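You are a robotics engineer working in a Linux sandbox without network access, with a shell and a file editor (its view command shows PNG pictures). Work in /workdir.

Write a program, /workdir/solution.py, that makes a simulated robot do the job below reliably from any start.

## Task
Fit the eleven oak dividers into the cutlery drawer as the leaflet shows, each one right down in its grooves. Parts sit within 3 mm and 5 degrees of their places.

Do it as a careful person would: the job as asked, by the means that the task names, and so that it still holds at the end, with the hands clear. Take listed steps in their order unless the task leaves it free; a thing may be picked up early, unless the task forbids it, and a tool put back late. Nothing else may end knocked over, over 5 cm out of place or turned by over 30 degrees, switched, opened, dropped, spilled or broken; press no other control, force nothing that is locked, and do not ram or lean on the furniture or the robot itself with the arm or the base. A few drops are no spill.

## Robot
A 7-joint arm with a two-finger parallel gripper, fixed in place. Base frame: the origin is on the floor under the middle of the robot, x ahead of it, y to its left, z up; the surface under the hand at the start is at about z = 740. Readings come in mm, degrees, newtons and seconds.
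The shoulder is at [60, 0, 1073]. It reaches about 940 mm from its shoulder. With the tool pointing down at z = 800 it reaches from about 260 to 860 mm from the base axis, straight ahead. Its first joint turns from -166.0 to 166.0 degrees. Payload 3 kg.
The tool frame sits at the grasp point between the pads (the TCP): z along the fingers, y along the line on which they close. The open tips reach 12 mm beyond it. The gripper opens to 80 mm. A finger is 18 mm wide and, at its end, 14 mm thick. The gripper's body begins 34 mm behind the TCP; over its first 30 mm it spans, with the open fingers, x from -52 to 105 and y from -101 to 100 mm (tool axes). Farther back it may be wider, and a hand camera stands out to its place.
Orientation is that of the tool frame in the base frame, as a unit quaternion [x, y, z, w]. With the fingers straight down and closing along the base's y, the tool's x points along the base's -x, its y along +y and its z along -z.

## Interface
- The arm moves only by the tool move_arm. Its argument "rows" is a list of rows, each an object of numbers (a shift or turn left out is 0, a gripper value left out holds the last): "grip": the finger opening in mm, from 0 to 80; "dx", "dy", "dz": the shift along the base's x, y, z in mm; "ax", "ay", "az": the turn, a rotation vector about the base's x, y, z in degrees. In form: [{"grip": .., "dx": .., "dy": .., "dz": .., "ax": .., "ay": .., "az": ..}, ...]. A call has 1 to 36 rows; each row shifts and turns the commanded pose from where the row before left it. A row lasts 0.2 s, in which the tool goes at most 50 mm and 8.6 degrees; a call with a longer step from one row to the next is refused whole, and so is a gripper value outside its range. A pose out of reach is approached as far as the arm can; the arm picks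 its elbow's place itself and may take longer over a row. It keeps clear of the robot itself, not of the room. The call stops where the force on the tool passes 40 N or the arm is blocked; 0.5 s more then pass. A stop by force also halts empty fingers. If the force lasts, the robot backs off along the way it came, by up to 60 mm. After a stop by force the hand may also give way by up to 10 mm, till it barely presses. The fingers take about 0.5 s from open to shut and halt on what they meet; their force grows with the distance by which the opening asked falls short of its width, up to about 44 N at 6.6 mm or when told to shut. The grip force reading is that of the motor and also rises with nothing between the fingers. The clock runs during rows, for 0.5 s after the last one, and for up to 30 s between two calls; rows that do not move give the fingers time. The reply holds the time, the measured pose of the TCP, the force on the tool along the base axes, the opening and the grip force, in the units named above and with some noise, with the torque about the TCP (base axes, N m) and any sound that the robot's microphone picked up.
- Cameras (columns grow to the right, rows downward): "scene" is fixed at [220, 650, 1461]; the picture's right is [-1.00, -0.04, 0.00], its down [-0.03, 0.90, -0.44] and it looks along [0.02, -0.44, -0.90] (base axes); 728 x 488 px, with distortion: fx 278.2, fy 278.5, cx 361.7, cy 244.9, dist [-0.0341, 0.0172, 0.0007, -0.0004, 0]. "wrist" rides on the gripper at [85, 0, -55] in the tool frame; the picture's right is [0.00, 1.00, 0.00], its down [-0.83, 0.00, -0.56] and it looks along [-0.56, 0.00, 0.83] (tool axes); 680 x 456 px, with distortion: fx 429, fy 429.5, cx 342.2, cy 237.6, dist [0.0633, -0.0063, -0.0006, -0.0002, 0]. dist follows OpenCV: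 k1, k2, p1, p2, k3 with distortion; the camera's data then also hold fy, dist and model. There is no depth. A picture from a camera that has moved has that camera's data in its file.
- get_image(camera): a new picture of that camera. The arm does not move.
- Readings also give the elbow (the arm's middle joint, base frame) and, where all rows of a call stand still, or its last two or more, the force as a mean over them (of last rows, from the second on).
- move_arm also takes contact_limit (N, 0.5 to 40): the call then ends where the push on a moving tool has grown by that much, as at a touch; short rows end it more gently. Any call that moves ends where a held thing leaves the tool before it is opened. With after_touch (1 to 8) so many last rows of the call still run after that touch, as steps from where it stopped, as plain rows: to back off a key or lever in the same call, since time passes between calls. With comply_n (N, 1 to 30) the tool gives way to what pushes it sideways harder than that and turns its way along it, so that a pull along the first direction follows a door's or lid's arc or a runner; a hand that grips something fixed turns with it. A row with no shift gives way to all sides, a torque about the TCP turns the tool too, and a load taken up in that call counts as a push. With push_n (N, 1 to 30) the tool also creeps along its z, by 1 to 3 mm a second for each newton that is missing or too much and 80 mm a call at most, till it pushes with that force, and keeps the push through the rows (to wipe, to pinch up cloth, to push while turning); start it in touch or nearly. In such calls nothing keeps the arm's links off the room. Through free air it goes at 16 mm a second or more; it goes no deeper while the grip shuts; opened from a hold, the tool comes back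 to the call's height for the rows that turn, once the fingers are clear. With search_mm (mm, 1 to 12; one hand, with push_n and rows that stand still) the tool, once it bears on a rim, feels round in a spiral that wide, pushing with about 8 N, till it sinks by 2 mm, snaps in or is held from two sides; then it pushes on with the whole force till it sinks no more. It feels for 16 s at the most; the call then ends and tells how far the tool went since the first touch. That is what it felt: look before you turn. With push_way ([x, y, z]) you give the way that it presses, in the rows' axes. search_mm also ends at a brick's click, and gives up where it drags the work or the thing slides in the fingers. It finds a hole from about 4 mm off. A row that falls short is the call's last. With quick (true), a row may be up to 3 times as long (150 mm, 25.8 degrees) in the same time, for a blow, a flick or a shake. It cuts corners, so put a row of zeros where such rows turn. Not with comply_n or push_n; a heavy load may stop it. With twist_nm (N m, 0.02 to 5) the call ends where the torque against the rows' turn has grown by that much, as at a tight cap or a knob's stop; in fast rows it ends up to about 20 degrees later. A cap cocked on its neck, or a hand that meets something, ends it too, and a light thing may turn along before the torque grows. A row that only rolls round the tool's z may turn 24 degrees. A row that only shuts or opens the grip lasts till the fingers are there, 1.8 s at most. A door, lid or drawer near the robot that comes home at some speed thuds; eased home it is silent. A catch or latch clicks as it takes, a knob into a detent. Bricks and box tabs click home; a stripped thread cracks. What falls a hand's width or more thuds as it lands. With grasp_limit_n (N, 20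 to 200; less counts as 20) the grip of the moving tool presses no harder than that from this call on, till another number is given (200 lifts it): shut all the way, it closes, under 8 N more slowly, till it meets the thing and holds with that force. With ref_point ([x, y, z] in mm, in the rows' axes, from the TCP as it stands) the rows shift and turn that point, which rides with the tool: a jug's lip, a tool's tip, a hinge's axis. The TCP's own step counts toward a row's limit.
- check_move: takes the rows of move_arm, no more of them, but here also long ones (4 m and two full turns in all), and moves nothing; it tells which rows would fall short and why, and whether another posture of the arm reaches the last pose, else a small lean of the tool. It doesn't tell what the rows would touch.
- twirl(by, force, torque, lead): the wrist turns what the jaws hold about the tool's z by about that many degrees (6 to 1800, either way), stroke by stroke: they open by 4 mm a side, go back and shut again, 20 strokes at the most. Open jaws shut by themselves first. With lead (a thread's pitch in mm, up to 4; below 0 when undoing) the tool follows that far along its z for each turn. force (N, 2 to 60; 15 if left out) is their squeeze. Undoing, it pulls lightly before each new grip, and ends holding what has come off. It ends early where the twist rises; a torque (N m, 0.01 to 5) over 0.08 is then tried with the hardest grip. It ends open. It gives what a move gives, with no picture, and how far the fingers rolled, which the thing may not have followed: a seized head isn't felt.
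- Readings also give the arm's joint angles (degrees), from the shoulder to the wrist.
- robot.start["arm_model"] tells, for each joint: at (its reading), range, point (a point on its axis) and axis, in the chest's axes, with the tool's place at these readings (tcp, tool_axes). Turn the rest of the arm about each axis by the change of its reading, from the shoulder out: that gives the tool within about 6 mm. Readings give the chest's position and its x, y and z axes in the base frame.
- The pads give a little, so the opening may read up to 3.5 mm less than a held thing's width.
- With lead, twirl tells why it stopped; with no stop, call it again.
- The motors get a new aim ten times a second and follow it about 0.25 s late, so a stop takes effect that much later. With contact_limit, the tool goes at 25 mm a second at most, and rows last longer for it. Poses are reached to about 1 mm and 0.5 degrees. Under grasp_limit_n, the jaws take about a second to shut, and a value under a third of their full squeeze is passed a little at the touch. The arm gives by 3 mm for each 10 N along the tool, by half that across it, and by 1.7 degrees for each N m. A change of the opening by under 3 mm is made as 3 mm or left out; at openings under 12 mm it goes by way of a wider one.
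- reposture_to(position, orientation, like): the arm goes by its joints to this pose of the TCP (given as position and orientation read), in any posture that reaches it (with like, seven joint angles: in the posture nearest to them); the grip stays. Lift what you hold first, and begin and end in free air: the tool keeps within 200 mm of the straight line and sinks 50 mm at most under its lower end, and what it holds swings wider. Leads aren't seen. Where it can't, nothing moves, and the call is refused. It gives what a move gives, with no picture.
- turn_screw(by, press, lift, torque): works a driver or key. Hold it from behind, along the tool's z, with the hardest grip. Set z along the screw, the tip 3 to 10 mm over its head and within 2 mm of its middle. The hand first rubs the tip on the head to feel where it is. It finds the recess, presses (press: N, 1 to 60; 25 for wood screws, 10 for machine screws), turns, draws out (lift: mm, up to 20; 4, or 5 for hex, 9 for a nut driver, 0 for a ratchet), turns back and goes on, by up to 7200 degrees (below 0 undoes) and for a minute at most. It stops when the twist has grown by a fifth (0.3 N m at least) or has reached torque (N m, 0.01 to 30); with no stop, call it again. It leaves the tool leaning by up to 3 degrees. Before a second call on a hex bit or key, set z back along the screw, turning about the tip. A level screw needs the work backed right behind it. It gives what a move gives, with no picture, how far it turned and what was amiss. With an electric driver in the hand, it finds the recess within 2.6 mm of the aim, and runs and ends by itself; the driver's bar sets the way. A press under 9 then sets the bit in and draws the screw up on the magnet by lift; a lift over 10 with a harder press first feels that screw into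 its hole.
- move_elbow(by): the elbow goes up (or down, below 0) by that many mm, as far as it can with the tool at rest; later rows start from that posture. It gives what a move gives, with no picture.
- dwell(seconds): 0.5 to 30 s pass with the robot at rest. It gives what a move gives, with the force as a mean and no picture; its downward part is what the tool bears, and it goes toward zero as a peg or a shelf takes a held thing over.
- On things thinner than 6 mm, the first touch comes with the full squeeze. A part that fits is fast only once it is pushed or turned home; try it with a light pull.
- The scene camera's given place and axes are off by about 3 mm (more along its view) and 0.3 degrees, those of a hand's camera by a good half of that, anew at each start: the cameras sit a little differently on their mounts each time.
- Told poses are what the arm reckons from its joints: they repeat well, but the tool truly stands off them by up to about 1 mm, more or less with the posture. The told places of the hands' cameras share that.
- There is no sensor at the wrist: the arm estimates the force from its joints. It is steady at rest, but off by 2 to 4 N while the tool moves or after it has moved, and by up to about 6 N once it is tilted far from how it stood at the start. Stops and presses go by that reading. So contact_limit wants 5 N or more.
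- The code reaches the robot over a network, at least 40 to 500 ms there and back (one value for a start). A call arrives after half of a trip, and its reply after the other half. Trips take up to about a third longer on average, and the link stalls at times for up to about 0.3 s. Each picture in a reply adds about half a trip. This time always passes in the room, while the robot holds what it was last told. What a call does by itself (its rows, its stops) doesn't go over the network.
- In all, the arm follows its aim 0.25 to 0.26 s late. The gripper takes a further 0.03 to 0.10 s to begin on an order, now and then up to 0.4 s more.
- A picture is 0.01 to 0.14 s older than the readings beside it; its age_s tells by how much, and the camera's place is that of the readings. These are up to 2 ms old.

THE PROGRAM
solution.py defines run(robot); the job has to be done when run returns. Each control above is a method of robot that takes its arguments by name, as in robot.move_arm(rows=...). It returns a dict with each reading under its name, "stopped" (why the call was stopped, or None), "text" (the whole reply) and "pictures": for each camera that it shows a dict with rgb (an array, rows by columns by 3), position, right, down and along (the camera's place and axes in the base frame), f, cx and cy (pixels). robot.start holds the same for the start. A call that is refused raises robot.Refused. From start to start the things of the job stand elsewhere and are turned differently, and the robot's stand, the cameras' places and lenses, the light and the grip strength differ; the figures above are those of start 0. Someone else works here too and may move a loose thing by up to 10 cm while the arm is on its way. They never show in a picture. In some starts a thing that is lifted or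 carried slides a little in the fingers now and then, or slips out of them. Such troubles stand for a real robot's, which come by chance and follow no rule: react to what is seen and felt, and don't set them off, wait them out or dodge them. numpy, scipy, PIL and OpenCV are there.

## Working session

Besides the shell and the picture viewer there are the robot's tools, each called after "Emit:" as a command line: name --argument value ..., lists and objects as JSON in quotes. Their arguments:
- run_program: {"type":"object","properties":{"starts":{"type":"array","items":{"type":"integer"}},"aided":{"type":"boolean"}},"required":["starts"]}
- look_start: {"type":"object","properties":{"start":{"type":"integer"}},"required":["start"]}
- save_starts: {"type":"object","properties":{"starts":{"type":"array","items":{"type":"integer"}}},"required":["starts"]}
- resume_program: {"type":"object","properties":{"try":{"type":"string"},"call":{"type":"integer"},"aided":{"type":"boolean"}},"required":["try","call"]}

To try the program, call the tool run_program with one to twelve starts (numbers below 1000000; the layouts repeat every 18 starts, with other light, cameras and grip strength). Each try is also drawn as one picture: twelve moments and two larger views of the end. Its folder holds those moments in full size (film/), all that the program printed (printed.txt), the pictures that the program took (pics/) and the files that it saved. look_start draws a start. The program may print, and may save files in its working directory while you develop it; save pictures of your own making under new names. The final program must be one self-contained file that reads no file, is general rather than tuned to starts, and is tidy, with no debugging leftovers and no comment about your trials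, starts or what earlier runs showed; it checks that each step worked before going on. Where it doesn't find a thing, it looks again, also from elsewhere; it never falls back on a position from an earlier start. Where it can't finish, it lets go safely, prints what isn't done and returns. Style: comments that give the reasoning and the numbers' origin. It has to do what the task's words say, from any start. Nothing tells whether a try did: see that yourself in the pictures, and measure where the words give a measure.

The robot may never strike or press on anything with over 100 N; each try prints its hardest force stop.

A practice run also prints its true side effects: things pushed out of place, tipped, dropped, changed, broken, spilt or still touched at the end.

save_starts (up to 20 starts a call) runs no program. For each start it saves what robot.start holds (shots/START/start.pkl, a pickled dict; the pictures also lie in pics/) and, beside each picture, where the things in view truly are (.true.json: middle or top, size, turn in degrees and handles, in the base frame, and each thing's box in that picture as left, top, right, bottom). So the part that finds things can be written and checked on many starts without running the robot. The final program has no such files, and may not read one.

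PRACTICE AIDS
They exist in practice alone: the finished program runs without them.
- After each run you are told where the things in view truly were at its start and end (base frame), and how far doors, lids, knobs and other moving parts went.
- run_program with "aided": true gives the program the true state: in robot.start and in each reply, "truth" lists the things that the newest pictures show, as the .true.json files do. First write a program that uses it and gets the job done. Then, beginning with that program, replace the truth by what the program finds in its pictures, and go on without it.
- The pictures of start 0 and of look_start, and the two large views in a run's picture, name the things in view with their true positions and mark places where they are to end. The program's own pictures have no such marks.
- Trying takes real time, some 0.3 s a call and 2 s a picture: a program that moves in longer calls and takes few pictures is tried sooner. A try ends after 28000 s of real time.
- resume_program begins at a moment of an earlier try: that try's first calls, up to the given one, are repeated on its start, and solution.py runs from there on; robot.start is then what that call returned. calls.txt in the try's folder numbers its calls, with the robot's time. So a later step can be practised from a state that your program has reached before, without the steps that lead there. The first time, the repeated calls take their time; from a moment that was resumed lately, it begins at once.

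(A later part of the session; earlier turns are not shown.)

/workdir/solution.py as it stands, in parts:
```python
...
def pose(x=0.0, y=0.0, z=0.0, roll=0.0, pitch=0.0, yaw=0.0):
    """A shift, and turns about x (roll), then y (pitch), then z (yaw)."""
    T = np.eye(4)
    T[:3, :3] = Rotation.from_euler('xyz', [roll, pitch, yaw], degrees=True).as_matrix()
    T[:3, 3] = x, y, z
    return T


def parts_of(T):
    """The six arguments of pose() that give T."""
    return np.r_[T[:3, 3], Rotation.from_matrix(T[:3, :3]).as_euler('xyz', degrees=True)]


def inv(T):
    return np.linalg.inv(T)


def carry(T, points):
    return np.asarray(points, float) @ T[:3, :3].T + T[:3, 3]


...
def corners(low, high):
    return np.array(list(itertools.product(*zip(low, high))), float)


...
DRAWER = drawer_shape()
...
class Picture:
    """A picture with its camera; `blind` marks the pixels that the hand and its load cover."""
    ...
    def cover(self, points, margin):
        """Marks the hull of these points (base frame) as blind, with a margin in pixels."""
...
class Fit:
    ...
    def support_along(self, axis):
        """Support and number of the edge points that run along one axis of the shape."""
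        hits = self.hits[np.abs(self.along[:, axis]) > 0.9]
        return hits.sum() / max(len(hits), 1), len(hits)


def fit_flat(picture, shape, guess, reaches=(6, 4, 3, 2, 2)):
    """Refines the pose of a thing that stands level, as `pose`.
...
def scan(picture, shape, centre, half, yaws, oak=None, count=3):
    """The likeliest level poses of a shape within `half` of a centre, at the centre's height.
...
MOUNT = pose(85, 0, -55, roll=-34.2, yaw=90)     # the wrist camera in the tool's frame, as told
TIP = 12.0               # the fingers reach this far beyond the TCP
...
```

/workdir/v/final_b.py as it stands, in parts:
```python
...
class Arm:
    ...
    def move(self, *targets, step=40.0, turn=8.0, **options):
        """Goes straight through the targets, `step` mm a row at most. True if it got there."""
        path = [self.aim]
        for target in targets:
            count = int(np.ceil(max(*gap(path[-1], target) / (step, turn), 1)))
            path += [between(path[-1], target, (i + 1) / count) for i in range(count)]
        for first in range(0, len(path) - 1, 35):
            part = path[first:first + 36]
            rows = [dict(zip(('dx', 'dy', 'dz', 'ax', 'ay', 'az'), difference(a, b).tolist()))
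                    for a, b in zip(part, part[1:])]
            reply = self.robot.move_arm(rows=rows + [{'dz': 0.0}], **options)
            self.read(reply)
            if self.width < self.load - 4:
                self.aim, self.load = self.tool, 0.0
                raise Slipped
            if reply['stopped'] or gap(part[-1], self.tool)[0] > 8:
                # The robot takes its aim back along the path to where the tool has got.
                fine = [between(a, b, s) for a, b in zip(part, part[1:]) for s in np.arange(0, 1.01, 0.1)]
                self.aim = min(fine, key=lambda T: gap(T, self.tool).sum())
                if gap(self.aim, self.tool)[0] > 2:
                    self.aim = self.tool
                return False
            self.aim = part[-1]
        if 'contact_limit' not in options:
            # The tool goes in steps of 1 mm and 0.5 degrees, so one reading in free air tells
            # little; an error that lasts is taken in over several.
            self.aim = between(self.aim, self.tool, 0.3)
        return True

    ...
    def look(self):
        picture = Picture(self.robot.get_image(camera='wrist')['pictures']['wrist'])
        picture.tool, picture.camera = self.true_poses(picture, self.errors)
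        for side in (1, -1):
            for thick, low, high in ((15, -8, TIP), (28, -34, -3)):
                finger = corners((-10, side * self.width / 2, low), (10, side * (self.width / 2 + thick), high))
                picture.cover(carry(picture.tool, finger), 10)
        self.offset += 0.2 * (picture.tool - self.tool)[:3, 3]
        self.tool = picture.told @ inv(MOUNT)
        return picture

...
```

Emit:
run_program --starts '[141,142,143,144,145,146,147,148,149,150,151,152]'

```text
start 141: the program ran to its end; ended at 892 s after 402 calls; force stops 0; side effects: none; picture: runs/049_start141/film.png
truly, at the start (base frame, mm): drawer carcass middle [419.0, 353.0, 792.0], turned 131.0 degrees; end liner middle [159.0, 651.0, 771.0], turned 30.0 degrees; end liner middle [209.0, 566.0, 771.0], turned 30.0 degrees; grooved divider middle [175.0, 623.0, 771.0], turned 30.0 degrees; three-slot divider middle [142.0, 680.0, 771.0], turned 30.0 degrees; three-slot divider middle [192.0, 594.0, 771.0], turned 30.0 degrees; two-slot divider middle [701.0, 194.0, 771.0], turned 75.0 degrees; two-slot divider middle [765.0, 176.0, 771.0], turned 75.0 degrees; two-slot divider middle [829.0, 159.0, 771.0], turned 75.0 degrees; plain divider middle [733.0, 185.0, 771.0], turned 75.0 degrees; plain divider middle [797.0, 168.0, 771.0], turned 75.0 degrees; plain divider middle [861.0, 151.0, 771.0], turned 75.0 degrees
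truly, at the end (base frame, mm): drawer carcass middle [420.0, 352.0, 792.0], turned 131.0 degrees; end liner middle [273.0, 519.0, 777.0], turned -139.0 degrees; end liner middle [543.0, 213.0, 777.0], turned 41.0 degrees; grooved divider middle [386.0, 391.0, 777.0], turned 41.0 degrees; three-slot divider middle [311.0, 476.0, 777.0], turned 41.0 degrees; three-slot divider middle [348.0, 434.0, 777.0], turned 41.0 degrees; two-slot divider middle [329.0, 455.0, 777.0], turned 131.0 degrees; two-slot divider middle [372.0, 491.0, 777.0], turned 131.0 degrees; two-slot divider middle [288.0, 417.0, 777.0], turned 131.0 degrees; plain divider middle [464.0, 301.0, 777.0], turned 131.0 degrees; plain divider middle [506.0, 338.0, 777.0], turned 131.0 degrees; plain divider middle [422.0, 265.0, 777.0], turned 131.0 degrees; slotted stand middle [175.0, 623.0, 749.0], turned -60.0 degrees; leaflet middle [618.0, 566.0, 873.0], turned -47.0 degrees

start 142: the program ran to its end; ended at 796 s after 379 calls; force stops 0; side effects: none; picture: runs/049_start142/film.png
truly, at the start (base frame, mm): drawer carcass middle [469.0, 498.0, 792.0], turned -42.0 degrees; end liner middle [186.0, 782.0, 771.0], turned 53.0 degrees; end liner middle [264.0, 722.0, 771.0], turned 53.0 degrees; grooved divider middle [212.0, 762.0, 771.0], turned 53.0 degrees; three-slot divider middle [160.0, 802.0, 771.0], turned 53.0 degrees; three-slot divider middle [238.0, 742.0, 771.0], turned 53.0 degrees; two-slot divider middle [792.0, 341.0, 771.0], turned 12.0 degrees; two-slot divider middle [806.0, 277.0, 771.0], turned 12.0 degrees; two-slot divider middle [820.0, 212.0, 771.0], turned 12.0 degrees; plain divider middle [799.0, 309.0, 771.0], turned 12.0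 degrees; plain divider middle [813.0, 245.0, 771.0], turned 12.0 degrees; plain divider middle [828.0, 180.0, 771.0], turned 12.0 degrees
truly, at the end (base frame, mm): drawer carcass middle [469.0, 499.0, 792.0], turned -42.0 degrees; end liner middle [634.0, 350.0, 777.0], turned 48.0 degrees; end liner middle [331.0, 623.0, 777.0], turned -132.0 degrees; grooved divider middle [508.0, 464.0, 777.0], turned 48.0 degrees; three-slot divider middle [591.0, 389.0, 777.0], turned 48.0 degrees; three-slot divider middle [550.0, 426.0, 777.0], turned 48.0 degrees; two-slot divider middle [570.0, 407.0, 777.0], turned 138.0 degrees; two-slot divider middle [533.0, 365.0, 777.0], turned 138.0 degrees; two-slot divider middle [608.0, 448.0, 777.0], turned 138.0 degrees; plain divider middle [419.0, 543.0, 777.0], turned 138.0 degrees; plain divider middle [382.0, 501.0, 777.0], turned 138.0 degrees; plain divider middle [457.0, 585.0, 777.0], turned 138.0 degrees

start 143: the program ran to its end; ended at 747 s after 396 calls; force stops 0; side effects: none; picture: runs/049_start143/film.png
truly, at the start (base frame, mm): drawer carcass middle [397.0, 483.0, 792.0], turned -37.0 degrees; end liner middle [78.0, 761.0, 771.0], turned 50.0 degrees; end liner middle [154.0, 697.0, 771.0], turned 50.0 degrees; grooved divider middle [103.0, 739.0, 771.0], turned 50.0 degrees; three-slot divider middle [52.0, 782.0, 771.0], turned 50.0 degrees; three-slot divider middle [128.0, 718.0, 771.0], turned 50.0 degrees; two-slot divider middle [623.0, 235.0, 771.0], turned 10.0 degrees; two-slot divider middle [635.0, 170.0, 771.0], turned 10.0 degrees; two-slot divider middle [646.0, 105.0, 771.0], turned 10.0 degrees; plain divider middle [629.0, 203.0, 771.0], turned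 10.0 degrees; plain divider middle [640.0, 138.0, 771.0], turned 10.0 degrees; plain divider middle [652.0, 73.0, 771.0], turned 10.0 degrees; slotted stand middle [103.0, 739.0, 749.0], turned -40.0 degrees
truly, at the end (base frame, mm): drawer carcass middle [396.0, 484.0, 792.0], turned -37.0 degrees; end liner middle [574.0, 351.0, 777.0], turned 53.0 degrees; end liner middle [248.0, 595.0, 777.0], turned -127.0 degrees; grooved divider middle [438.0, 453.0, 777.0], turned 53.0 degrees; three-slot divider middle [528.0, 385.0, 777.0], turned 53.0 degrees; three-slot divider middle [483.0, 419.0, 777.0], turned 53.0 degrees; two-slot divider middle [505.0, 402.0, 777.0], turned 143.0 degrees; two-slot divider middle [472.0, 357.0, 777.0], turned 143.0 degrees; two-slot divider middle [539.0, 447.0, 777.0], turned 143.0 degrees; plain divider middle [343.0, 524.0, 777.0], turned 143.0 degrees; plain divider middle [309.0, 479.0, 777.0], turned 143.0 degrees; plain divider middle [376.0, 569.0, 777.0], turned 143.0 degrees; slotted stand middle [637.0, 154.0, 749.0], turned -80.0 degrees

start 144: the program ran to its end; ended at 929 s after 468 calls; force stops 0; side effects: none; picture: runs/049_start144/film.png
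truly, at the start (base frame, mm): drawer carcass middle [451.0, 436.0, 792.0], turned -43.0 degrees; end liner middle [167.0, 725.0, 771.0], turned 46.0 degrees; end liner middle [238.0, 656.0, 771.0], turned 46.0 degrees; grooved divider middle [191.0, 702.0, 771.0], turned 46.0 degrees; three-slot divider middle [143.0, 748.0, 771.0], turned 46.0 degrees; three-slot divider middle [214.0, 679.0, 771.0], turned 46.0 degrees; two-slot divider middle [611.0, 137.0, 771.0], turned 63.0 degrees; two-slot divider middle [669.0, 106.0, 771.0], turned 63.0 degrees; two-slot divider middle [728.0, 76.0, 771.0], turned 63.0 degrees; plain divider middle [640.0, 121.0, 771.0], turned 63.0 degrees; plain divider middle [699.0, 91.0, 771.0], turned 63.0 degrees; plain divider middle [757.0, 61.0, 771.0], turned 63.0 degrees
truly, at the end (base frame, mm): drawer carcass middle [450.0, 437.0, 792.0], turned -43.0 degrees; end liner middle [614.0, 286.0, 777.0], turned 47.0 degrees; end liner middle [314.0, 563.0, 777.0], turned -133.0 degrees; grooved divider middle [489.0, 402.0, 777.0], turned 47.0 degrees; three-slot divider middle [572.0, 325.0, 777.0], turned 47.0 degrees; three-slot divider middle [530.0, 363.0, 777.0], turned 47.0 degrees; two-slot divider middle [551.0, 344.0, 777.0], turned 137.0 degrees; two-slot divider middle [513.0, 303.0, 777.0], turned 137.0 degrees; two-slot divider middle [589.0, 385.0, 777.0], turned 137.0 degrees; plain divider middle [402.0, 482.0, 777.0], turned 137.0 degrees; plain divider middle [364.0, 441.0, 777.0], turned 137.0 degrees; plain divider middle [440.0, 523.0, 777.0], turned 137.0 degrees

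start 145: the program ran to its end; ended at 729 s after 372 calls; force stops 0; side effects: none; picture: runs/049_start145/film.png
truly, at the start (base frame, mm): drawer carcass middle [519.0, 319.0, 792.0], turned -44.0 degrees; end liner middle [255.0, 663.0, 771.0], turned 41.0 degrees; end liner middle [319.0, 588.0, 771.0], turned 41.0 degrees; grooved divider middle [276.0, 638.0, 771.0], turned 41.0 degrees; three-slot divider middle [233.0, 688.0, 771.0], turned 41.0 degrees; three-slot divider middle [298.0, 613.0, 771.0], turned 41.0 degrees; two-slot divider middle [765.0, 74.0, 771.0], turned 14.0 degrees; two-slot divider middle [781.0, 10.0, 771.0], turned 14.0 degrees; two-slot divider middle [797.0, -54.0, 771.0], turned 14.0 degrees; plain divider middle [773.0, 42.0, 771.0], turned 14.0 degrees; plain divider middle [789.0, -22.0, 771.0], turned 14.0 degrees; plain divider middle [805.0, -86.0, 771.0], turned 14.0 degrees
truly, at the end (base frame, mm): drawer carcass middle [519.0, 320.0, 792.0], turned -44.0 degrees; end liner middle [679.0, 167.0, 777.0], turned 46.0 degrees; end liner middle [385.0, 448.0, 777.0], turned -134.0 degrees; grooved divider middle [557.0, 284.0, 777.0], turned 46.0 degrees; three-slot divider middle [638.0, 206.0, 777.0], turned 46.0 degrees; three-slot divider middle [597.0, 245.0, 777.0], turned 46.0 degrees; two-slot divider middle [618.0, 225.0, 777.0], turned 136.0 degrees; two-slot divider middle [579.0, 185.0, 777.0], turned 136.0 degrees; two-slot divider middle [656.0, 266.0, 777.0], turned 136.0 degrees; plain divider middle [471.0, 366.0, 777.0], turned 136.0 degrees; plain divider middle [432.0, 325.0, 777.0], turned 136.0 degrees; plain divider middle [509.0, 406.0, 777.0], turned 136.0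 degrees

start 146: the program ran to its end; ended at 770 s after 381 calls; force stops 0; side effects: none; picture: runs/049_start146/film.png
truly, at the start (base frame, mm): drawer carcass middle [420.0, 364.0, 792.0], turned -43.0 degrees; end liner middle [180.0, 708.0, 771.0], turned 41.0 degrees; end liner middle [245.0, 634.0, 771.0], turned 41.0 degrees; grooved divider middle [202.0, 683.0, 771.0], turned 41.0 degrees; three-slot divider middle [158.0, 733.0, 771.0], turned 41.0 degrees; three-slot divider middle [223.0, 659.0, 771.0], turned 41.0 degrees; two-slot divider middle [716.0, 216.0, 771.0], turned 45.0 degrees; two-slot divider middle [763.0, 169.0, 771.0], turned 45.0 degrees; two-slot divider middle [809.0, 122.0, 771.0], turned 45.0 degrees; plain divider middle [740.0, 192.0, 771.0], turned 45.0 degrees; plain divider middle [786.0, 145.0, 771.0], turned 45.0 degrees; plain divider middle [832.0, 98.0, 771.0], turned 45.0 degrees; slotted stand middle [202.0, 683.0, 749.0], turned -49.0 degrees
truly, at the end (base frame, mm): drawer carcass middle [419.0, 366.0, 792.0], turned -43.0 degrees; end liner middle [581.0, 213.0, 777.0], turned 47.0 degrees; end liner middle [285.0, 493.0, 777.0], turned -133.0 degrees; grooved divider middle [457.0, 330.0, 777.0], turned 47.0 degrees; three-slot divider middle [539.0, 253.0, 777.0], turned 47.0 degrees; three-slot divider middle [498.0, 291.0, 777.0], turned 47.0 degrees; two-slot divider middle [519.0, 272.0, 777.0], turned 137.0 degrees; two-slot divider middle [480.0, 231.0, 777.0], turned 137.0 degrees; two-slot divider middle [557.0, 312.0, 777.0], turned 137.0 degrees; plain divider middle [371.0, 411.0, 777.0], turned 137.0 degrees; plain divider middle [332.0, 370.0, 777.0], turned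 137.0 degrees; plain divider middle [410.0, 452.0, 777.0], turned 137.0 degrees

start 147: the program ran to its end; ended at 924 s after 480 calls; force stops 0; side effects: none; picture: runs/049_start147/film.png
truly, at the start (base frame, mm): drawer carcass middle [474.0, 261.0, 792.0], turned -38.0 degrees; end liner middle [217.0, 598.0, 771.0], turned 64.0 degrees; end liner middle [307.0, 555.0, 771.0], turned 64.0 degrees; grooved divider middle [247.0, 584.0, 771.0], turned 64.0 degrees; three-slot divider middle [188.0, 612.0, 771.0], turned 64.0 degrees; three-slot divider middle [277.0, 569.0, 771.0], turned 64.0 degrees; two-slot divider middle [792.0, 143.0, 771.0], turned 30.0 degrees; two-slot divider middle [825.0, 86.0, 771.0], turned 30.0 degrees; two-slot divider middle [858.0, 29.0, 771.0], turned 30.0 degrees; plain divider middle [808.0, 114.0, 771.0], turned 30.0 degrees; plain divider middle [841.0, 57.0, 771.0], turned 30.0 degrees; plain divider middle [875.0, 0.0, 771.0], turned 30.0 degrees; slotted stand middle [247.0, 584.0, 749.0], turned -26.0 degrees
truly, at the end (base frame, mm): drawer carcass middle [473.0, 262.0, 792.0], turned -38.0 degrees; end liner middle [648.0, 125.0, 777.0], turned 52.0 degrees; end liner middle [328.0, 377.0, 777.0], turned -128.0 degrees; grooved divider middle [514.0, 230.0, 777.0], turned 52.0 degrees; three-slot divider middle [603.0, 160.0, 777.0], turned 52.0 degrees; three-slot divider middle [559.0, 195.0, 777.0], turned 52.0 degrees; two-slot divider middle [581.0, 177.0, 777.0], turned 142.0 degrees; two-slot divider middle [546.0, 133.0, 777.0], turned 142.0 degrees; two-slot divider middle [615.0, 221.0, 777.0], turned 142.0 degrees; plain divider middle [421.0, 303.0, 777.0],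 turned 142.0 degrees; plain divider middle [386.0, 259.0, 777.0], turned -38.0 degrees; plain divider middle [456.0, 347.0, 777.0], turned 142.0 degrees

start 148: the program ran to its end; ended at 976 s after 462 calls; force stops 0; side effects: none; picture: runs/049_start148/film.png
truly, at the start (base frame, mm): drawer carcass middle [359.0, 360.0, 792.0], turned -46.0 degrees; end liner middle [61.0, 671.0, 771.0], turned 34.0 degrees; end liner middle [117.0, 588.0, 771.0], turned 34.0 degrees; grooved divider middle [80.0, 643.0, 771.0], turned 34.0 degrees; three-slot divider middle [43.0, 698.0, 771.0], turned 34.0 degrees; three-slot divider middle [98.0, 616.0, 771.0], turned 34.0 degrees; two-slot divider middle [587.0, 167.0, 771.0], turned 38.0 degrees; two-slot divider middle [628.0, 115.0, 771.0], turned 38.0 degrees; two-slot divider middle [668.0, 63.0, 771.0], turned 38.0 degrees; plain divider middle [607.0, 141.0, 771.0], turned 38.0 degrees; plain divider middle [648.0, 89.0, 771.0], turned 38.0 degrees; plain divider middle [689.0, 37.0, 771.0], turned 38.0 degrees; slotted stand middle [638.0, 102.0, 749.0], turned -52.0 degrees
truly, at the end (base frame, mm): drawer carcass middle [359.0, 367.0, 792.0], turned -47.0 degrees; end liner middle [514.0, 142.0, 759.0], turned -140.0 degrees; end liner middle [512.0, 206.0, 777.0], turned 43.0 degrees; grooved divider middle [80.0, 643.0, 771.0], turned 34.0 degrees; three-slot divider middle [43.0, 698.0, 771.0], turned 34.0 degrees; three-slot divider middle [98.0, 616.0, 771.0], turned 34.0 degrees; two-slot divider middle [589.0, 164.0, 771.0], turned 38.0 degrees; two-slot divider middle [628.0, 115.0, 771.0], turned 38.0 degrees; two-slot divider middle [669.0, 63.0, 771.0],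 turned 38.0 degrees; plain divider middle [607.0, 141.0, 771.0], turned 38.0 degrees; plain divider middle [648.0, 89.0, 771.0], turned 38.0 degrees; plain divider middle [689.0, 37.0, 771.0], turned 38.0 degrees; slotted stand middle [638.0, 102.0, 749.0], turned -52.0 degrees; leaflet middle [555.0, 610.0, 873.0], turned -38.0 degrees
Not done: the end liner would not go into its grooves. Still to be fitted: end liner, grooved divider, three-slot divider, three-slot divider, two-slot divider, two-slot divider, two-slot divider, plain divider, plain divider, plain divider.

start 149: the program ran to its end; ended at 819 s after 379 calls; force stops 0; side effects: none; picture: runs/049_start149/film.png
truly, at the start (base frame, mm): drawer carcass middle [517.0, 443.0, 792.0], turned -46.0 degrees; end liner middle [189.0, 733.0, 771.0], turned 64.0 degrees; end liner middle [278.0, 690.0, 771.0], turned 64.0 degrees; grooved divider middle [219.0, 719.0, 771.0], turned 64.0 degrees; three-slot divider middle [159.0, 747.0, 771.0], turned 64.0 degrees; three-slot divider middle [248.0, 704.0, 771.0], turned 64.0 degrees; two-slot divider middle [695.0, 210.0, 771.0], turned 50.0 degrees; two-slot divider middle [745.0, 167.0, 771.0], turned 50.0 degrees; two-slot divider middle [795.0, 124.0, 771.0], turned 50.0 degrees; plain divider middle [720.0, 188.0, 771.0], turned 50.0 degrees; plain divider middle [770.0, 145.0, 771.0], turned 50.0 degrees; plain divider middle [821.0, 103.0, 771.0], turned 50.0 degrees; slotted stand middle [219.0, 719.0, 749.0], turned -26.0 degrees
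truly, at the end (base frame, mm): drawer carcass middle [516.0, 443.0, 792.0], turned -46.0 degrees; end liner middle [669.0, 282.0, 777.0], turned 44.0 degrees; end liner middle [389.0, 577.0, 777.0], turned -136.0 degrees; grooved divider middle [553.0, 406.0, 777.0], turned 44.0 degrees; three-slot divider middle [630.0, 324.0, 777.0], turned 44.0 degrees; three-slot divider middle [591.0, 364.0, 777.0], turned 44.0 degrees; two-slot divider middle [611.0, 344.0, 777.0], turned 134.0 degrees; two-slot divider middle [570.0, 305.0, 777.0], turned 133.0 degrees; two-slot divider middle [651.0, 382.0, 777.0], turned 133.0 degrees; plain divider middle [470.0, 492.0, 777.0], turned 134.0 degrees; plain divider middle [430.0, 452.0, 777.0], turned 134.0 degrees; plain divider middle [511.0, 530.0, 777.0], turned 134.0 degrees; slotted stand middle [758.0, 156.0, 749.0], turned -40.0 degrees

start 150: the program ran to its end; ended at 689 s after 383 calls; force stops 0; side effects: none; picture: runs/049_start150/film.png
truly, at the start (base frame, mm): drawer carcass middle [447.0, 289.0, 792.0], turned -45.0 degrees; end liner middle [178.0, 589.0, 771.0], turned 50.0 degrees; end liner middle [253.0, 525.0, 771.0], turned 50.0 degrees; grooved divider middle [203.0, 567.0, 771.0], turned 50.0 degrees; three-slot divider middle [153.0, 610.0, 771.0], turned 50.0 degrees; three-slot divider middle [228.0, 546.0, 771.0], turned 50.0 degrees; two-slot divider middle [707.0, 108.0, 771.0], turned 67.0 degrees; two-slot divider middle [767.0, 82.0, 771.0], turned 67.0 degrees; two-slot divider middle [828.0, 56.0, 771.0], turned 67.0 degrees; plain divider middle [737.0, 95.0, 771.0], turned 67.0 degrees; plain divider middle [798.0, 69.0, 771.0], turned 67.0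 degrees; plain divider middle [858.0, 43.0, 771.0], turned 67.0 degrees; leaflet middle [752.0, 450.0, 873.0], turned -37.0 degrees
truly, at the end (base frame, mm): drawer carcass middle [447.0, 289.0, 792.0], turned -45.0 degrees; end liner middle [604.0, 132.0, 777.0], turned 45.0 degrees; end liner middle [316.0, 420.0, 777.0], turned -135.0 degrees; grooved divider middle [484.0, 252.0, 777.0], turned 45.0 degrees; three-slot divider middle [563.0, 173.0, 777.0], turned 45.0 degrees; three-slot divider middle [524.0, 212.0, 777.0], turned 45.0 degrees; two-slot divider middle [544.0, 192.0, 777.0], turned 135.0 degrees; two-slot divider middle [504.0, 153.0, 777.0], turned 135.0 degrees; two-slot divider middle [583.0, 232.0, 777.0], turned 135.0 degrees; plain divider middle [400.0, 336.0, 777.0], turned 135.0 degrees; plain divider middle [360.0, 296.0, 777.0], turned 135.0 degrees; plain divider middle [439.0, 376.0, 777.0], turned 135.0 degrees

start 151: the program ran to its end; ended at 701 s after 372 calls; force stops 0; side effects: none; picture: runs/049_start151/film.png
truly, at the start (base frame, mm): drawer carcass middle [400.0, 419.0, 792.0], turned -38.0 degrees; end liner middle [123.0, 733.0, 771.0], turned 31.0 degrees; end liner middle [174.0, 648.0, 771.0], turned 31.0 degrees; grooved divider middle [140.0, 705.0, 771.0], turned 31.0 degrees; three-slot divider middle [107.0, 762.0, 771.0], turned 31.0 degrees; three-slot divider middle [157.0, 677.0, 771.0], turned 31.0 degrees; two-slot divider middle [601.0, 157.0, 771.0], turned 66.0 degrees; two-slot divider middle [662.0, 131.0, 771.0], turned 66.0 degrees; two-slot divider middle [722.0, 104.0, 771.0], turned 66.0 degrees; plain divider middle [632.0, 144.0, 771.0], turned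 66.0 degrees; plain divider middle [692.0, 117.0, 771.0], turned 66.0 degrees; plain divider middle [752.0, 91.0, 771.0], turned 66.0 degrees; slotted stand middle [140.0, 705.0, 749.0], turned -59.0 degrees
truly, at the end (base frame, mm): drawer carcass middle [399.0, 420.0, 792.0], turned -38.0 degrees; end liner middle [574.0, 282.0, 777.0], turned 52.0 degrees; end liner middle [254.0, 535.0, 777.0], turned -128.0 degrees; grooved divider middle [440.0, 388.0, 777.0], turned 52.0 degrees; three-slot divider middle [529.0, 318.0, 777.0], turned 52.0 degrees; three-slot divider middle [485.0, 353.0, 777.0], turned 52.0 degrees; two-slot divider middle [507.0, 335.0, 777.0], turned 142.0 degrees; two-slot divider middle [472.0, 291.0, 777.0], turned 142.0 degrees; two-slot divider middle [542.0, 379.0, 777.0], turned 142.0 degrees; plain divider middle [348.0, 461.0, 777.0], turned 142.0 degrees; plain divider middle [312.0, 418.0, 777.0], turned 142.0 degrees; plain divider middle [382.0, 505.0, 777.0], turned 142.0 degrees

start 152: the program ran to its end; ended at 831 s after 411 calls; force stops 0; side effects: none; picture: runs/049_start152/film.png
truly, at the start (base frame, mm): drawer carcass middle [392.0, 411.0, 792.0], turned -46.0 degrees; end liner middle [81.0, 702.0, 771.0], turned 59.0 degrees; end liner middle [166.0, 651.0, 771.0], turned 59.0 degrees; grooved divider middle [109.0, 685.0, 771.0], turned 59.0 degrees; three-slot divider middle [53.0, 719.0, 771.0], turned 59.0 degrees; three-slot divider middle [138.0, 668.0, 771.0], turned 59.0 degrees; two-slot divider middle [656.0, 252.0, 771.0], turned 49.0 degrees; two-slot divider middle [705.0, 208.0, 771.0], turned 49.0 degrees; two-slot divider middle [755.0, 164.0, 771.0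], turned 49.0 degrees; plain divider middle [681.0, 230.0, 771.0], turned 49.0 degrees; plain divider middle [730.0, 186.0, 771.0], turned 49.0 degrees; plain divider middle [780.0, 143.0, 771.0], turned 49.0 degrees; slotted stand middle [718.0, 197.0, 749.0], turned -41.0 degrees
truly, at the end (base frame, mm): drawer carcass middle [391.0, 412.0, 792.0], turned -46.0 degrees; end liner middle [547.0, 253.0, 777.0], turned 44.0 degrees; end liner middle [262.0, 545.0, 777.0], turned -136.0 degrees; grooved divider middle [428.0, 375.0, 777.0], turned 44.0 degrees; three-slot divider middle [507.0, 294.0, 777.0], turned 44.0 degrees; three-slot divider middle [468.0, 334.0, 777.0], turned 44.0 degrees; two-slot divider middle [487.0, 314.0, 777.0], turned 134.0 degrees; two-slot divider middle [447.0, 275.0, 777.0], turned 134.0 degrees; two-slot divider middle [527.0, 353.0, 777.0], turned 134.0 degrees; plain divider middle [345.0, 459.0, 777.0], turned 134.0 degrees; plain divider middle [305.0, 420.0, 777.0], turned 134.0 degrees; plain divider middle [385.0, 498.0, 777.0], turned 134.0 degrees
```

```bash
cd /workdir && cp -r runs/049_start148 data/ && ls data/049_start148 data/049_start148/pics | head -20; ls data/049_start148/pics | wc -l; head -70 data/049_start148/calls.txt | paste -sd' ' | sed 's/move_arm/m/g; s/get_image/IMG/g' | cut -c1-1500
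```

```text
data/049_start148:
calls.txt
film
film.png
pics
printed.txt
solution.py

data/049_start148/pics:
000_scene.json
000_scene.png
000_wrist.json
000_wrist.png
002_wrist.json
002_wrist.png
005_wrist.json
005_wrist.png
007_wrist.json
007_wrist.png
010_wrist.json
166
1 1.9 s m 2 2.2 s IMG 3 5.8 s m 4 6.1 s IMG 5 9.7 s m 6 9.9 s IMG 7 14.3 s m 8 14.6 s IMG 9 19.0 s m 10 19.3 s IMG 11 24.1 s m 12 24.4 s IMG 13 29.3 s m 14 29.6 s IMG 15 35.0 s m 16 35.3 s IMG 17 44.0 s m 18 44.4 s IMG 19 51.6 s m 20 53.2 s m 21 53.5 s IMG 22 56.2 s m 23 58.4 s m 24 60.0 s m 25 62.0 s m 26 67.4 s m 27 67.6 s IMG 28 69.7 s m 29 70.0 s IMG 30 72.3 s m 31 74.8 s m 32 77.0 s m 33 78.4 s m 34 80.0 s m 35 81.6 s m 36 84.6 s m 37 86.9 s m 38 87.1 s IMG 39 88.5 s m 40 89.7 s m 41 91.5 s m 42 92.7 s m 43 94.1 s m 44 96.1 s m 45 99.5 s m 46 102.8 s m 47 105.1 s m 48 111.6 s m 49 113.0 s m 50 113.3 s IMG 51 115.9 s m 52 118.1 s m 53 119.5 s m 54 121.5 s m 55 129.6 s m 56 132.2 s m 57 132.4 s IMG 58 134.5 s m 59 134.8 s IMG 60 137.1 s m 61 139.5 s m 62 141.7 s m 63 143.2 s m 64 144.8 s m 65 146.4 s m 66 149.4 s m 67 151.6 s m 68 151.8 s IMG 69 153.6 s m 70 155.1 s m
```

View /workdir/runs/049_start148/film.png

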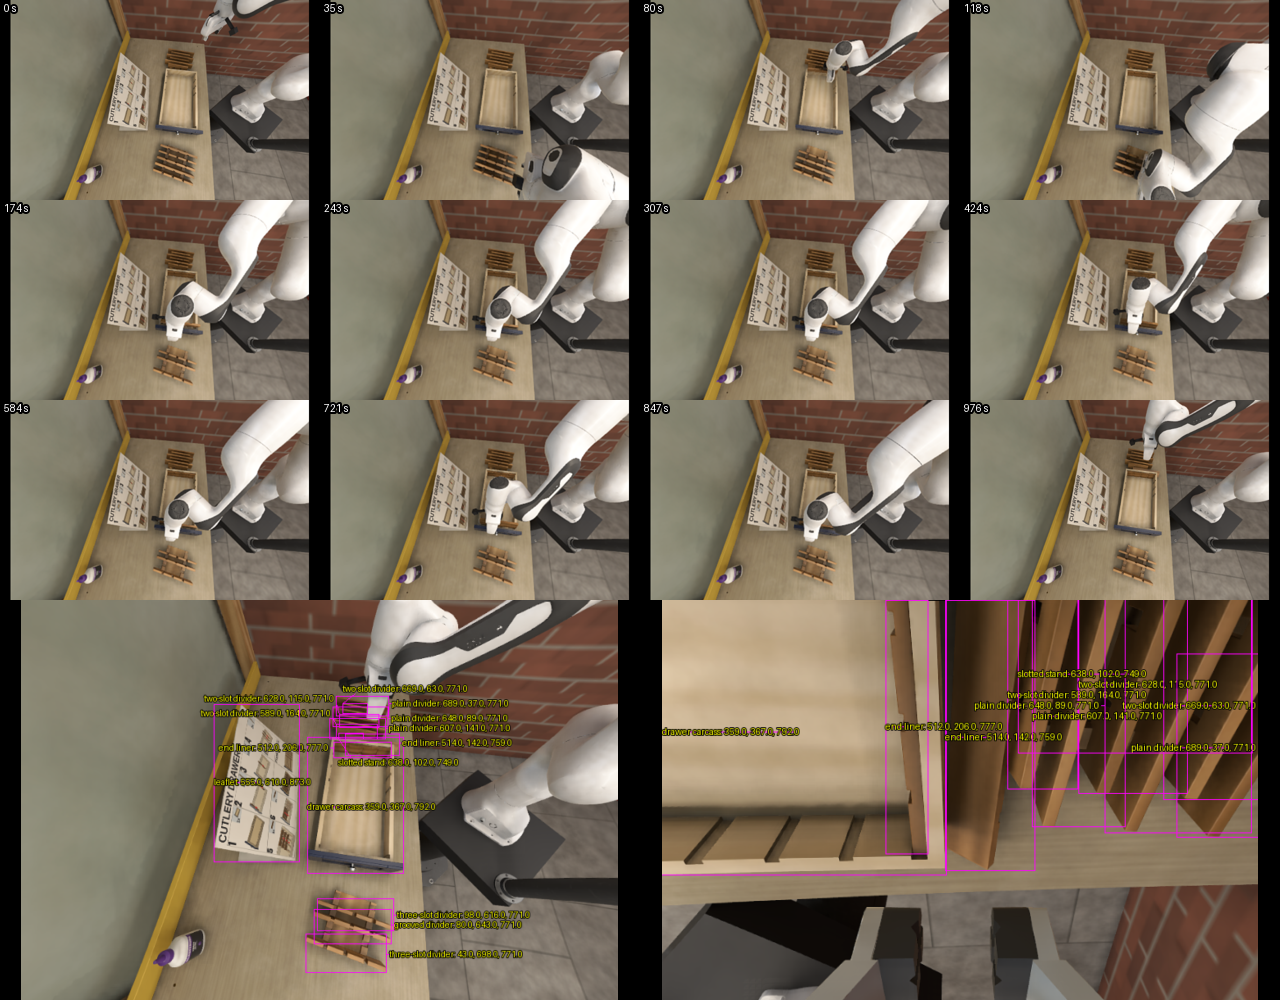

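```bash
cd /workdir && cat rp.py | head -50; ls data/049_start148/pics | grep wrist.png | head -14 | paste -sd' '; python - <<'EOF'
from PIL import Image
import glob
f=sorted(glob.glob('/workdir/data/049_start148/pics/*_wrist.png'))[1:10]
W=Image.new('RGB',(510*3,342*3))
for i,p in enumerate(f): W.paste(Image.open(p).resize((510,342)),(510*(i%3),342*(i//3)))
W.save('/workdir/v/m148.png')
EOF
```

```text
import sys,glob,pickle; sys.path[:0]=['/workdir']
import importlib,solution; from solution import *
def get(run,n):
    d=(glob.glob(f'/workdir/data/{run}*')+glob.glob(f'/workdir/runs/{run}*'))[0]
    s=pickle.load(open(f'{d}/p{n:03d}.pkl','rb')); F=sorted(glob.glob(d+'/pics/*wrist.png'))
    data=dict(s['data'],rgb=cv2.imread(F[n])[:,:,::-1].copy()); p=Picture(data); p.tool=s['tool']; p.camera=s['camera']
    for side in (1,-1):
        for thick, low, high in ((15, -8, TIP), (28, -34, -3)):
            p.cover(carry(p.tool,corners((-10, side*s['width']/2, low), (10, side*(s['width']/2+thick), high))),10)
    return p,s
def draw(p,items,scale=2,box=None):
    im=cv2.resize(p.data['rgb'][:,:,::-1],None,fx=scale,fy=scale,interpolation=cv2.INTER_CUBIC)
    for pts,col in items:
        for u in p.project(pts):
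            if u[0]>-500: cv2.circle(im,tuple(np.round((u+.5)*scale-.5).astype(int).tolist()),1,col,-1)
    if box: im=im[box[1]*scale:box[3]*scale,box[0]*scale:box[2]*scale]
    return im
000_wrist.png 002_wrist.png 005_wrist.png 007_wrist.png 010_wrist.png 012_wrist.png 015_wrist.png 018_wrist.png 022_wrist.png 025_wrist.png 029_wrist.png 037_wrist.png 039_wrist.png 051_wrist.png
```

View /workdir/v/m148.png

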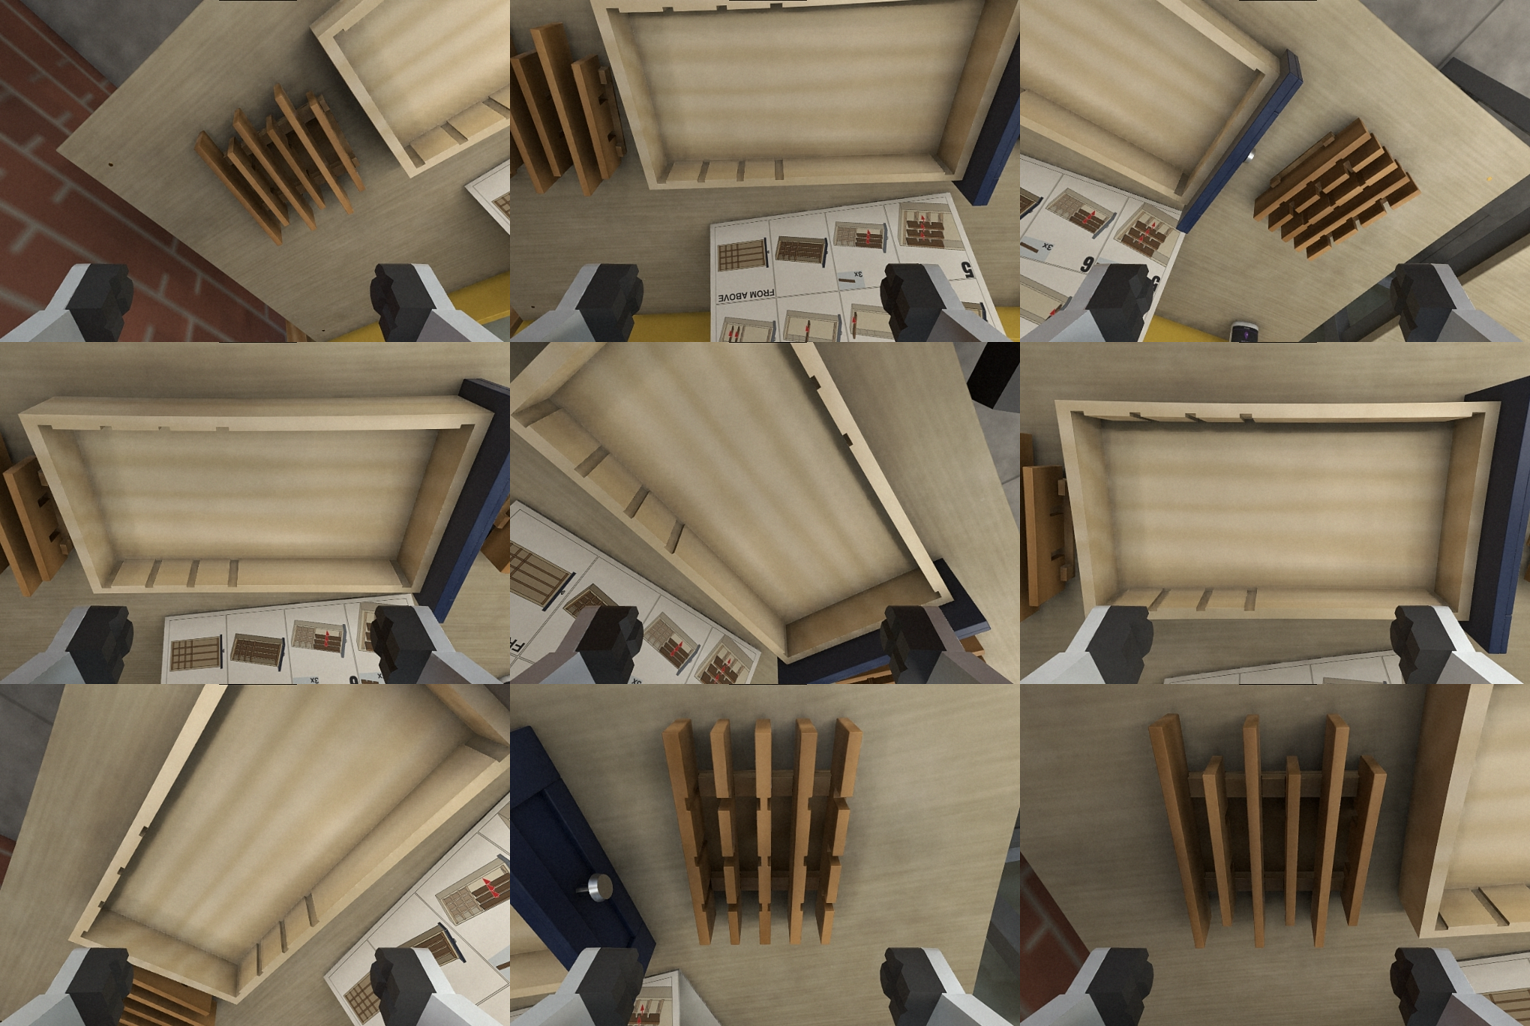

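```bash
cd /workdir && cat > t12.py <<'EOF'
import sys,glob,json; sys.path[:0]=['/workdir']
from solution import *
def load(png,width=80):
    d=json.load(open(png[:-4]+'.json')); d['rgb']=cv2.imread(png)[:,:,::-1].copy()
    p=Picture(d); p.tool=p.told@inv(MOUNT)
    for side in (1,-1):
        for thick, low, high in ((15, -8, TIP), (28, -34, -3)):
            p.cover(carry(p.tool,corners((-10, side*width/2, low), (10, side*(width/2+thick), high))),10)
    return p
if __name__=='__main__':
    F=sorted(glob.glob('data/049_start148/pics/*_wrist.png'))
    print(list(json.load(open(F[4][:-4]+'.json'))))
    for f in F[1:8]:
        p=load(f); c=np.array([371,347,808.])
        T=scan(p,DRAWER,c,130,np.arange(0,180,1.5),None,3)[0][1]
        for turn in (0,180):
            fit=fit_flat(p,DRAWER,T@pose(yaw=turn))
            print(f[-13:],np.round(parts_of(fit.pose)[[0,1,2,5]],1),fit.hits.sum(),len(fit.hits),round(fit.support,2),np.round(fit.support_along(0),2),np.round(fit.support_along(1),2))
EOF
python t12.py
```

```text
['position', 'right', 'down', 'along', 'f', 'cx', 'cy', 'fy', 'dist', 'model', 'age_s']
002_wrist.png [372.9 344.5 802.  134.3] 277 385 0.72 [  0.91 125.  ] [  0.63 260.  ]
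002_wrist.png [373.  344.8 801.7 -45.7] 271 271 1.0 [  1. 112.] [  1. 159.]
005_wrist.png [378.4 354.3 808.3 134.3] 387 942 0.41 [4.1e-01 4.7e+02] [4.10e-01 4.72e+02]
005_wrist.png [378.5 354.3 808.1 -45.7] 368 845 0.44 [4.10e-01 4.75e+02] [  0.47 370.  ]
007_wrist.png [374.  345.7 802.9 134.2] 341 386 0.88 [  0.93 221.  ] [  0.82 165.  ]
007_wrist.png [373.7 345.7 803.1 -45.9] 521 576 0.9 [  0.96 236.  ] [  0.86 340.  ]
010_wrist.png [365.6 345.4 809.2 135.4] 284 986 0.29 [3.10e-01 5.57e+02] [2.70e-01 4.29e+02]
010_wrist.png [366.8 345.5 808.5 -44.7] 306 981 0.31 [3.20e-01 5.58e+02] [3.00e-01 4.23e+02]
012_wrist.png [387.9 346.1 809.2 134.2] 332 610 0.54 [4.70e-01 4.74e+02] [  0.82 136.  ]
012_wrist.png [388.1 346.  808.8 -45.7] 373 670 0.56 [4.6e-01 4.8e+02] [  0.8 190. ]
015_wrist.png [372.8 344.3 801.5 134.3] 720 900 0.8 [  0.87 475.  ] [  0.72 425.  ]
015_wrist.png [370.1 348.4 809.3 -45.7] 514 831 0.62 [  0.62 468.  ] [  0.61 363.  ]
018_wrist.png [374.1 355.8 806.6 134.1] 351 677 0.52 [  0.49 483.  ] [  0.58 194.  ]
018_wrist.png [374.2 355.8 806.6 -45.8] 346 613 0.56 [  0.5 476. ] [  0.8 137. ]
```

```bash
cd /workdir && cat > t13.py <<'EOF'
from t12 import *
F=sorted(glob.glob('data/049_start148/pics/*_wrist.png'))
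for f in F[1:8]:
    p=load(f)
    for z in (808,804,800,796):
        c=np.array([371,347,z])
        s,T=scan(p,DRAWER,c,130,np.arange(0,180,1.5),None,3)[0]
        out=[]
        for turn in (0,180):
            fit=fit_flat(p,DRAWER,T@pose(yaw=turn))
            out.append(f'{np.round(parts_of(fit.pose)[[0,1,2,5]],1)} {fit.hits.sum()}/{len(fit.hits)}')
        print(f[-13:-10],z,round(s,2),*out,sep='  ')
EOF
python t13.py; grep -h "^calib" data/03[3-6]*/log.txt data/04[18]*/log.txt | cut -c1-85 | head -60
```

```text
002  808  0.25  [372.9 344.5 802.  134.3] 277/385  [373.  344.8 801.7 -45.7] 271/271
002  804  0.26  [373.4 344.9 801.1 134.3] 279/386  [373.4 345.2 800.9 -45.7] 272/272
002  800  0.27  [373.6 345.1 800.5 134.3] 280/386  [373.6 345.4 800.4 -45.8] 272/272
002  796  0.27  [373.8 345.4 800.  134.3] 279/386  [373.8 345.7 799.8 -45.8] 272/272
005  808  0.43  [378.4 354.3 808.3 134.3] 387/942  [378.5 354.3 808.1 -45.7] 368/845
005  804  0.47  [374.1 345.6 801.5 134.3] 657/831  [374.1 345.6 801.5 -45.7] 743/745
005  800  0.52  [374.1 345.6 801.4 134.3] 657/831  [374.1 345.6 801.4 -45.7] 743/745
005  796  0.49  [374.1 345.6 801.3 134.3] 655/831  [374.1 345.6 801.4 -45.7] 743/745
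007  808  0.31  [374.  345.7 802.9 134.2] 341/386  [373.7 345.7 803.1 -45.9] 521/576
007  804  0.32  [374.2 346.  802.5 134.2] 341/386  [374.  346.  802.6 -45.8] 529/577
007  800  0.32  [374.3 346.2 802.1 134.2] 337/386  [374.2 346.2 802.2 -45.8] 522/577
007  796  0.31  [374.5 346.4 801.8 134.3] 338/387  [374.3 346.4 801.9 -45.7] 519/577
010  808  0.55  [365.6 345.4 809.2 135.4] 284/986  [366.8 345.5 808.5 -44.7] 306/981
010  804  0.68  [374.7 345.4 801.3 134.3] 851/1010  [374.6 345.5 801.4 -45.7] 996/1006
010  800  0.74  [374.7 345.4 801.3 134.3] 850/1010  [374.6 345.5 801.4 -45.7] 995/1006
010  796  0.61  [374.7 345.4 801.3 134.3] 849/1010  [374.6 345.5 801.4 -45.7] 995/1006
012  808  0.42  [387.9 346.1 809.2 134.2] 332/610  [388.1 346.  808.8 -45.7] 373/670
012  804  0.49  [374.  348.5 801.6 134.3] 581/652  [374.1 348.4 801.5 -45.7] 683/716
012  800  0.56  [374.  348.5 801.5 134.3] 583/652  [374.1 348.5 801.4 -45.7] 683/717
012  796  0.48  [372.4 357.7 795.2 134.4] 408/691  [374.1 348.5 801.4 -45.7] 685/718
015  808  0.51  [372.8 344.3 801.5 134.3] 720/900  [370.1 348.4 809.3 -45.7] 514/831
015  804  0.61  [372.8 344.3 801.5 134.3] 720/901  [372.8 344.3 801.6 -45.7] 846/881
015  800  0.64  [372.8 344.2 801.5 134.3] 720/901  [372.8 344.3 801.5 -45.7] 847/881
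015  796  0.54  [372.8 344.2 801.4 134.3] 721/902  [374.2 342.2 797.6 -45.7] 514/903
018  808  0.41  [374.1 355.8 806.6 134.1] 351/677  [374.2 355.8 806.6 -45.8] 346/613
018  804  0.5  [371.5 344.1 801.6 134.2] 598/711  [371.6 344.1 801.6 -45.8] 624/635
018  800  0.56  [371.6 344.1 801.6 134.2] 604/711  [371.6 344.1 801.6 -45.8] 628/636
018  796  0.49  [371.6 344.1 801.6 134.2] 606/711  [371.6 344.1 801.6 -45.8] 628/636
calib [-4.64 -4.37 -3.67 -0.06 0.78 -0.53 -1.01 -5.48 1.04 0.75] [0.24 0.20 0.13 0.02
calib [-4.86 -3.79 -4.48 -0.02 0.83 -0.51 -1.20 -5.75 1.94 0.72] [0.22 0.19 0.13 0.02
calib [-0.97 1.72 -2.67 -0.04 -0.10 0.03 -0.13 0.01 2.77 -0.26 3.18 -0.04] [0.17 0.15
calib [-0.89 -3.61 -4.68 -0.01 0.23 -0.24 0.38 0.10 -3.34 -5.87 1.77 0.21] [0.20 0.16
calib [0.35 -0.08 -1.31 0.03 0.00 0.05 -0.15 -0.07 0.78 -1.17 0.92 0.02] [0.17 0.15 0
calib [-0.67 -1.55 -4.03 -0.02 -0.05 -0.13 0.13 -0.04 0.52 -3.31 2.70 0.07] [0.20 0.1
calib [-0.94 0.66 -3.44 -0.00 -0.05 -0.14 0.06 0.08 1.26 -1.74 3.30 0.09] [0.17 0.15 
calib [1.68 -1.00 1.97 -0.14 0.17 0.09 0.09 0.05 -3.94 0.92 -1.64 -0.09] [0.17 0.14 0
calib [0.66 1.41 0.63 0.12 -0.07 0.02 -0.06 0.21 0.37 0.13 -0.86 -0.06] [0.17 0.15 0.
calib [0.78 1.69 -0.56 -0.14 0.07 0.25 -0.09 -0.14 -1.02 2.34 2.61 -0.22] [0.17 0.14 
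calib [-1.42 -0.66 -1.47 0.06 -0.16 -0.14 0.06 0.02 2.62 -1.60 0.67 0.09] [0.18 0.15 
calib [-0.73 1.15 -4.55 0.09 0.07 0.04 -0.01 0.09 -0.13 2.35 3.79 -0.04] [0.18 0.15 0
calib [0.89 1.41 -0.71 -0.15 0.17 0.05 0.01 -0.02 -2.45 1.58 2.31 -0.01] [0.17 0.14 0
calib [-0.34 2.35 -2.46 0.06 0.02 -0.12 0.11 0.10 -0.34 -0.26 2.85 0.11] [0.17 0.15 0
calib [1.60 1.97 0.65 -0.10 -0.02 0.05 -0.01 -0.02 -1.55 2.52 1.05 -0.06] [0.17 0.15 
calib [-0.54 2.63 -2.61 0.05 0.01 -0.00 0.02 0.04 -0.27 -0.23 3.42 -0.02] [0.18 0.16 
calib [0.88 1.49 -0.77 -0.16 0.17 0.06 -0.00 -0.02 -2.36 1.62 2.48 -0.02] [0.17 0.14 
calib [-0.11 0.62 1.98 0.04 -0.09 0.23 -0.05 0.01 1.01 1.35 -1.35 -0.25] [0.17 0.15 0
calib [0.81 -0.68 -1.26 -0.18 0.03 -0.11 0.09 0.02 -1.54 -0.53 1.47 0.08] [0.17 0.14 
calib [-0.03 0.64 2.18 0.04 -0.10 0.23 -0.05 -0.00 1.00 1.50 -1.46 -0.25] [0.17 0.15 
calib [0.87 -0.67 -1.17 -0.17 0.01 -0.07 0.09 0.02 -1.43 -0.52 1.34 0.04] [0.17 0.14 
calib [-1.65 0.31 2.56 -0.06 0.13 -0.12 0.09 0.10 0.09 1.35 -1.83 0.15] [0.18 0.15 0.
```

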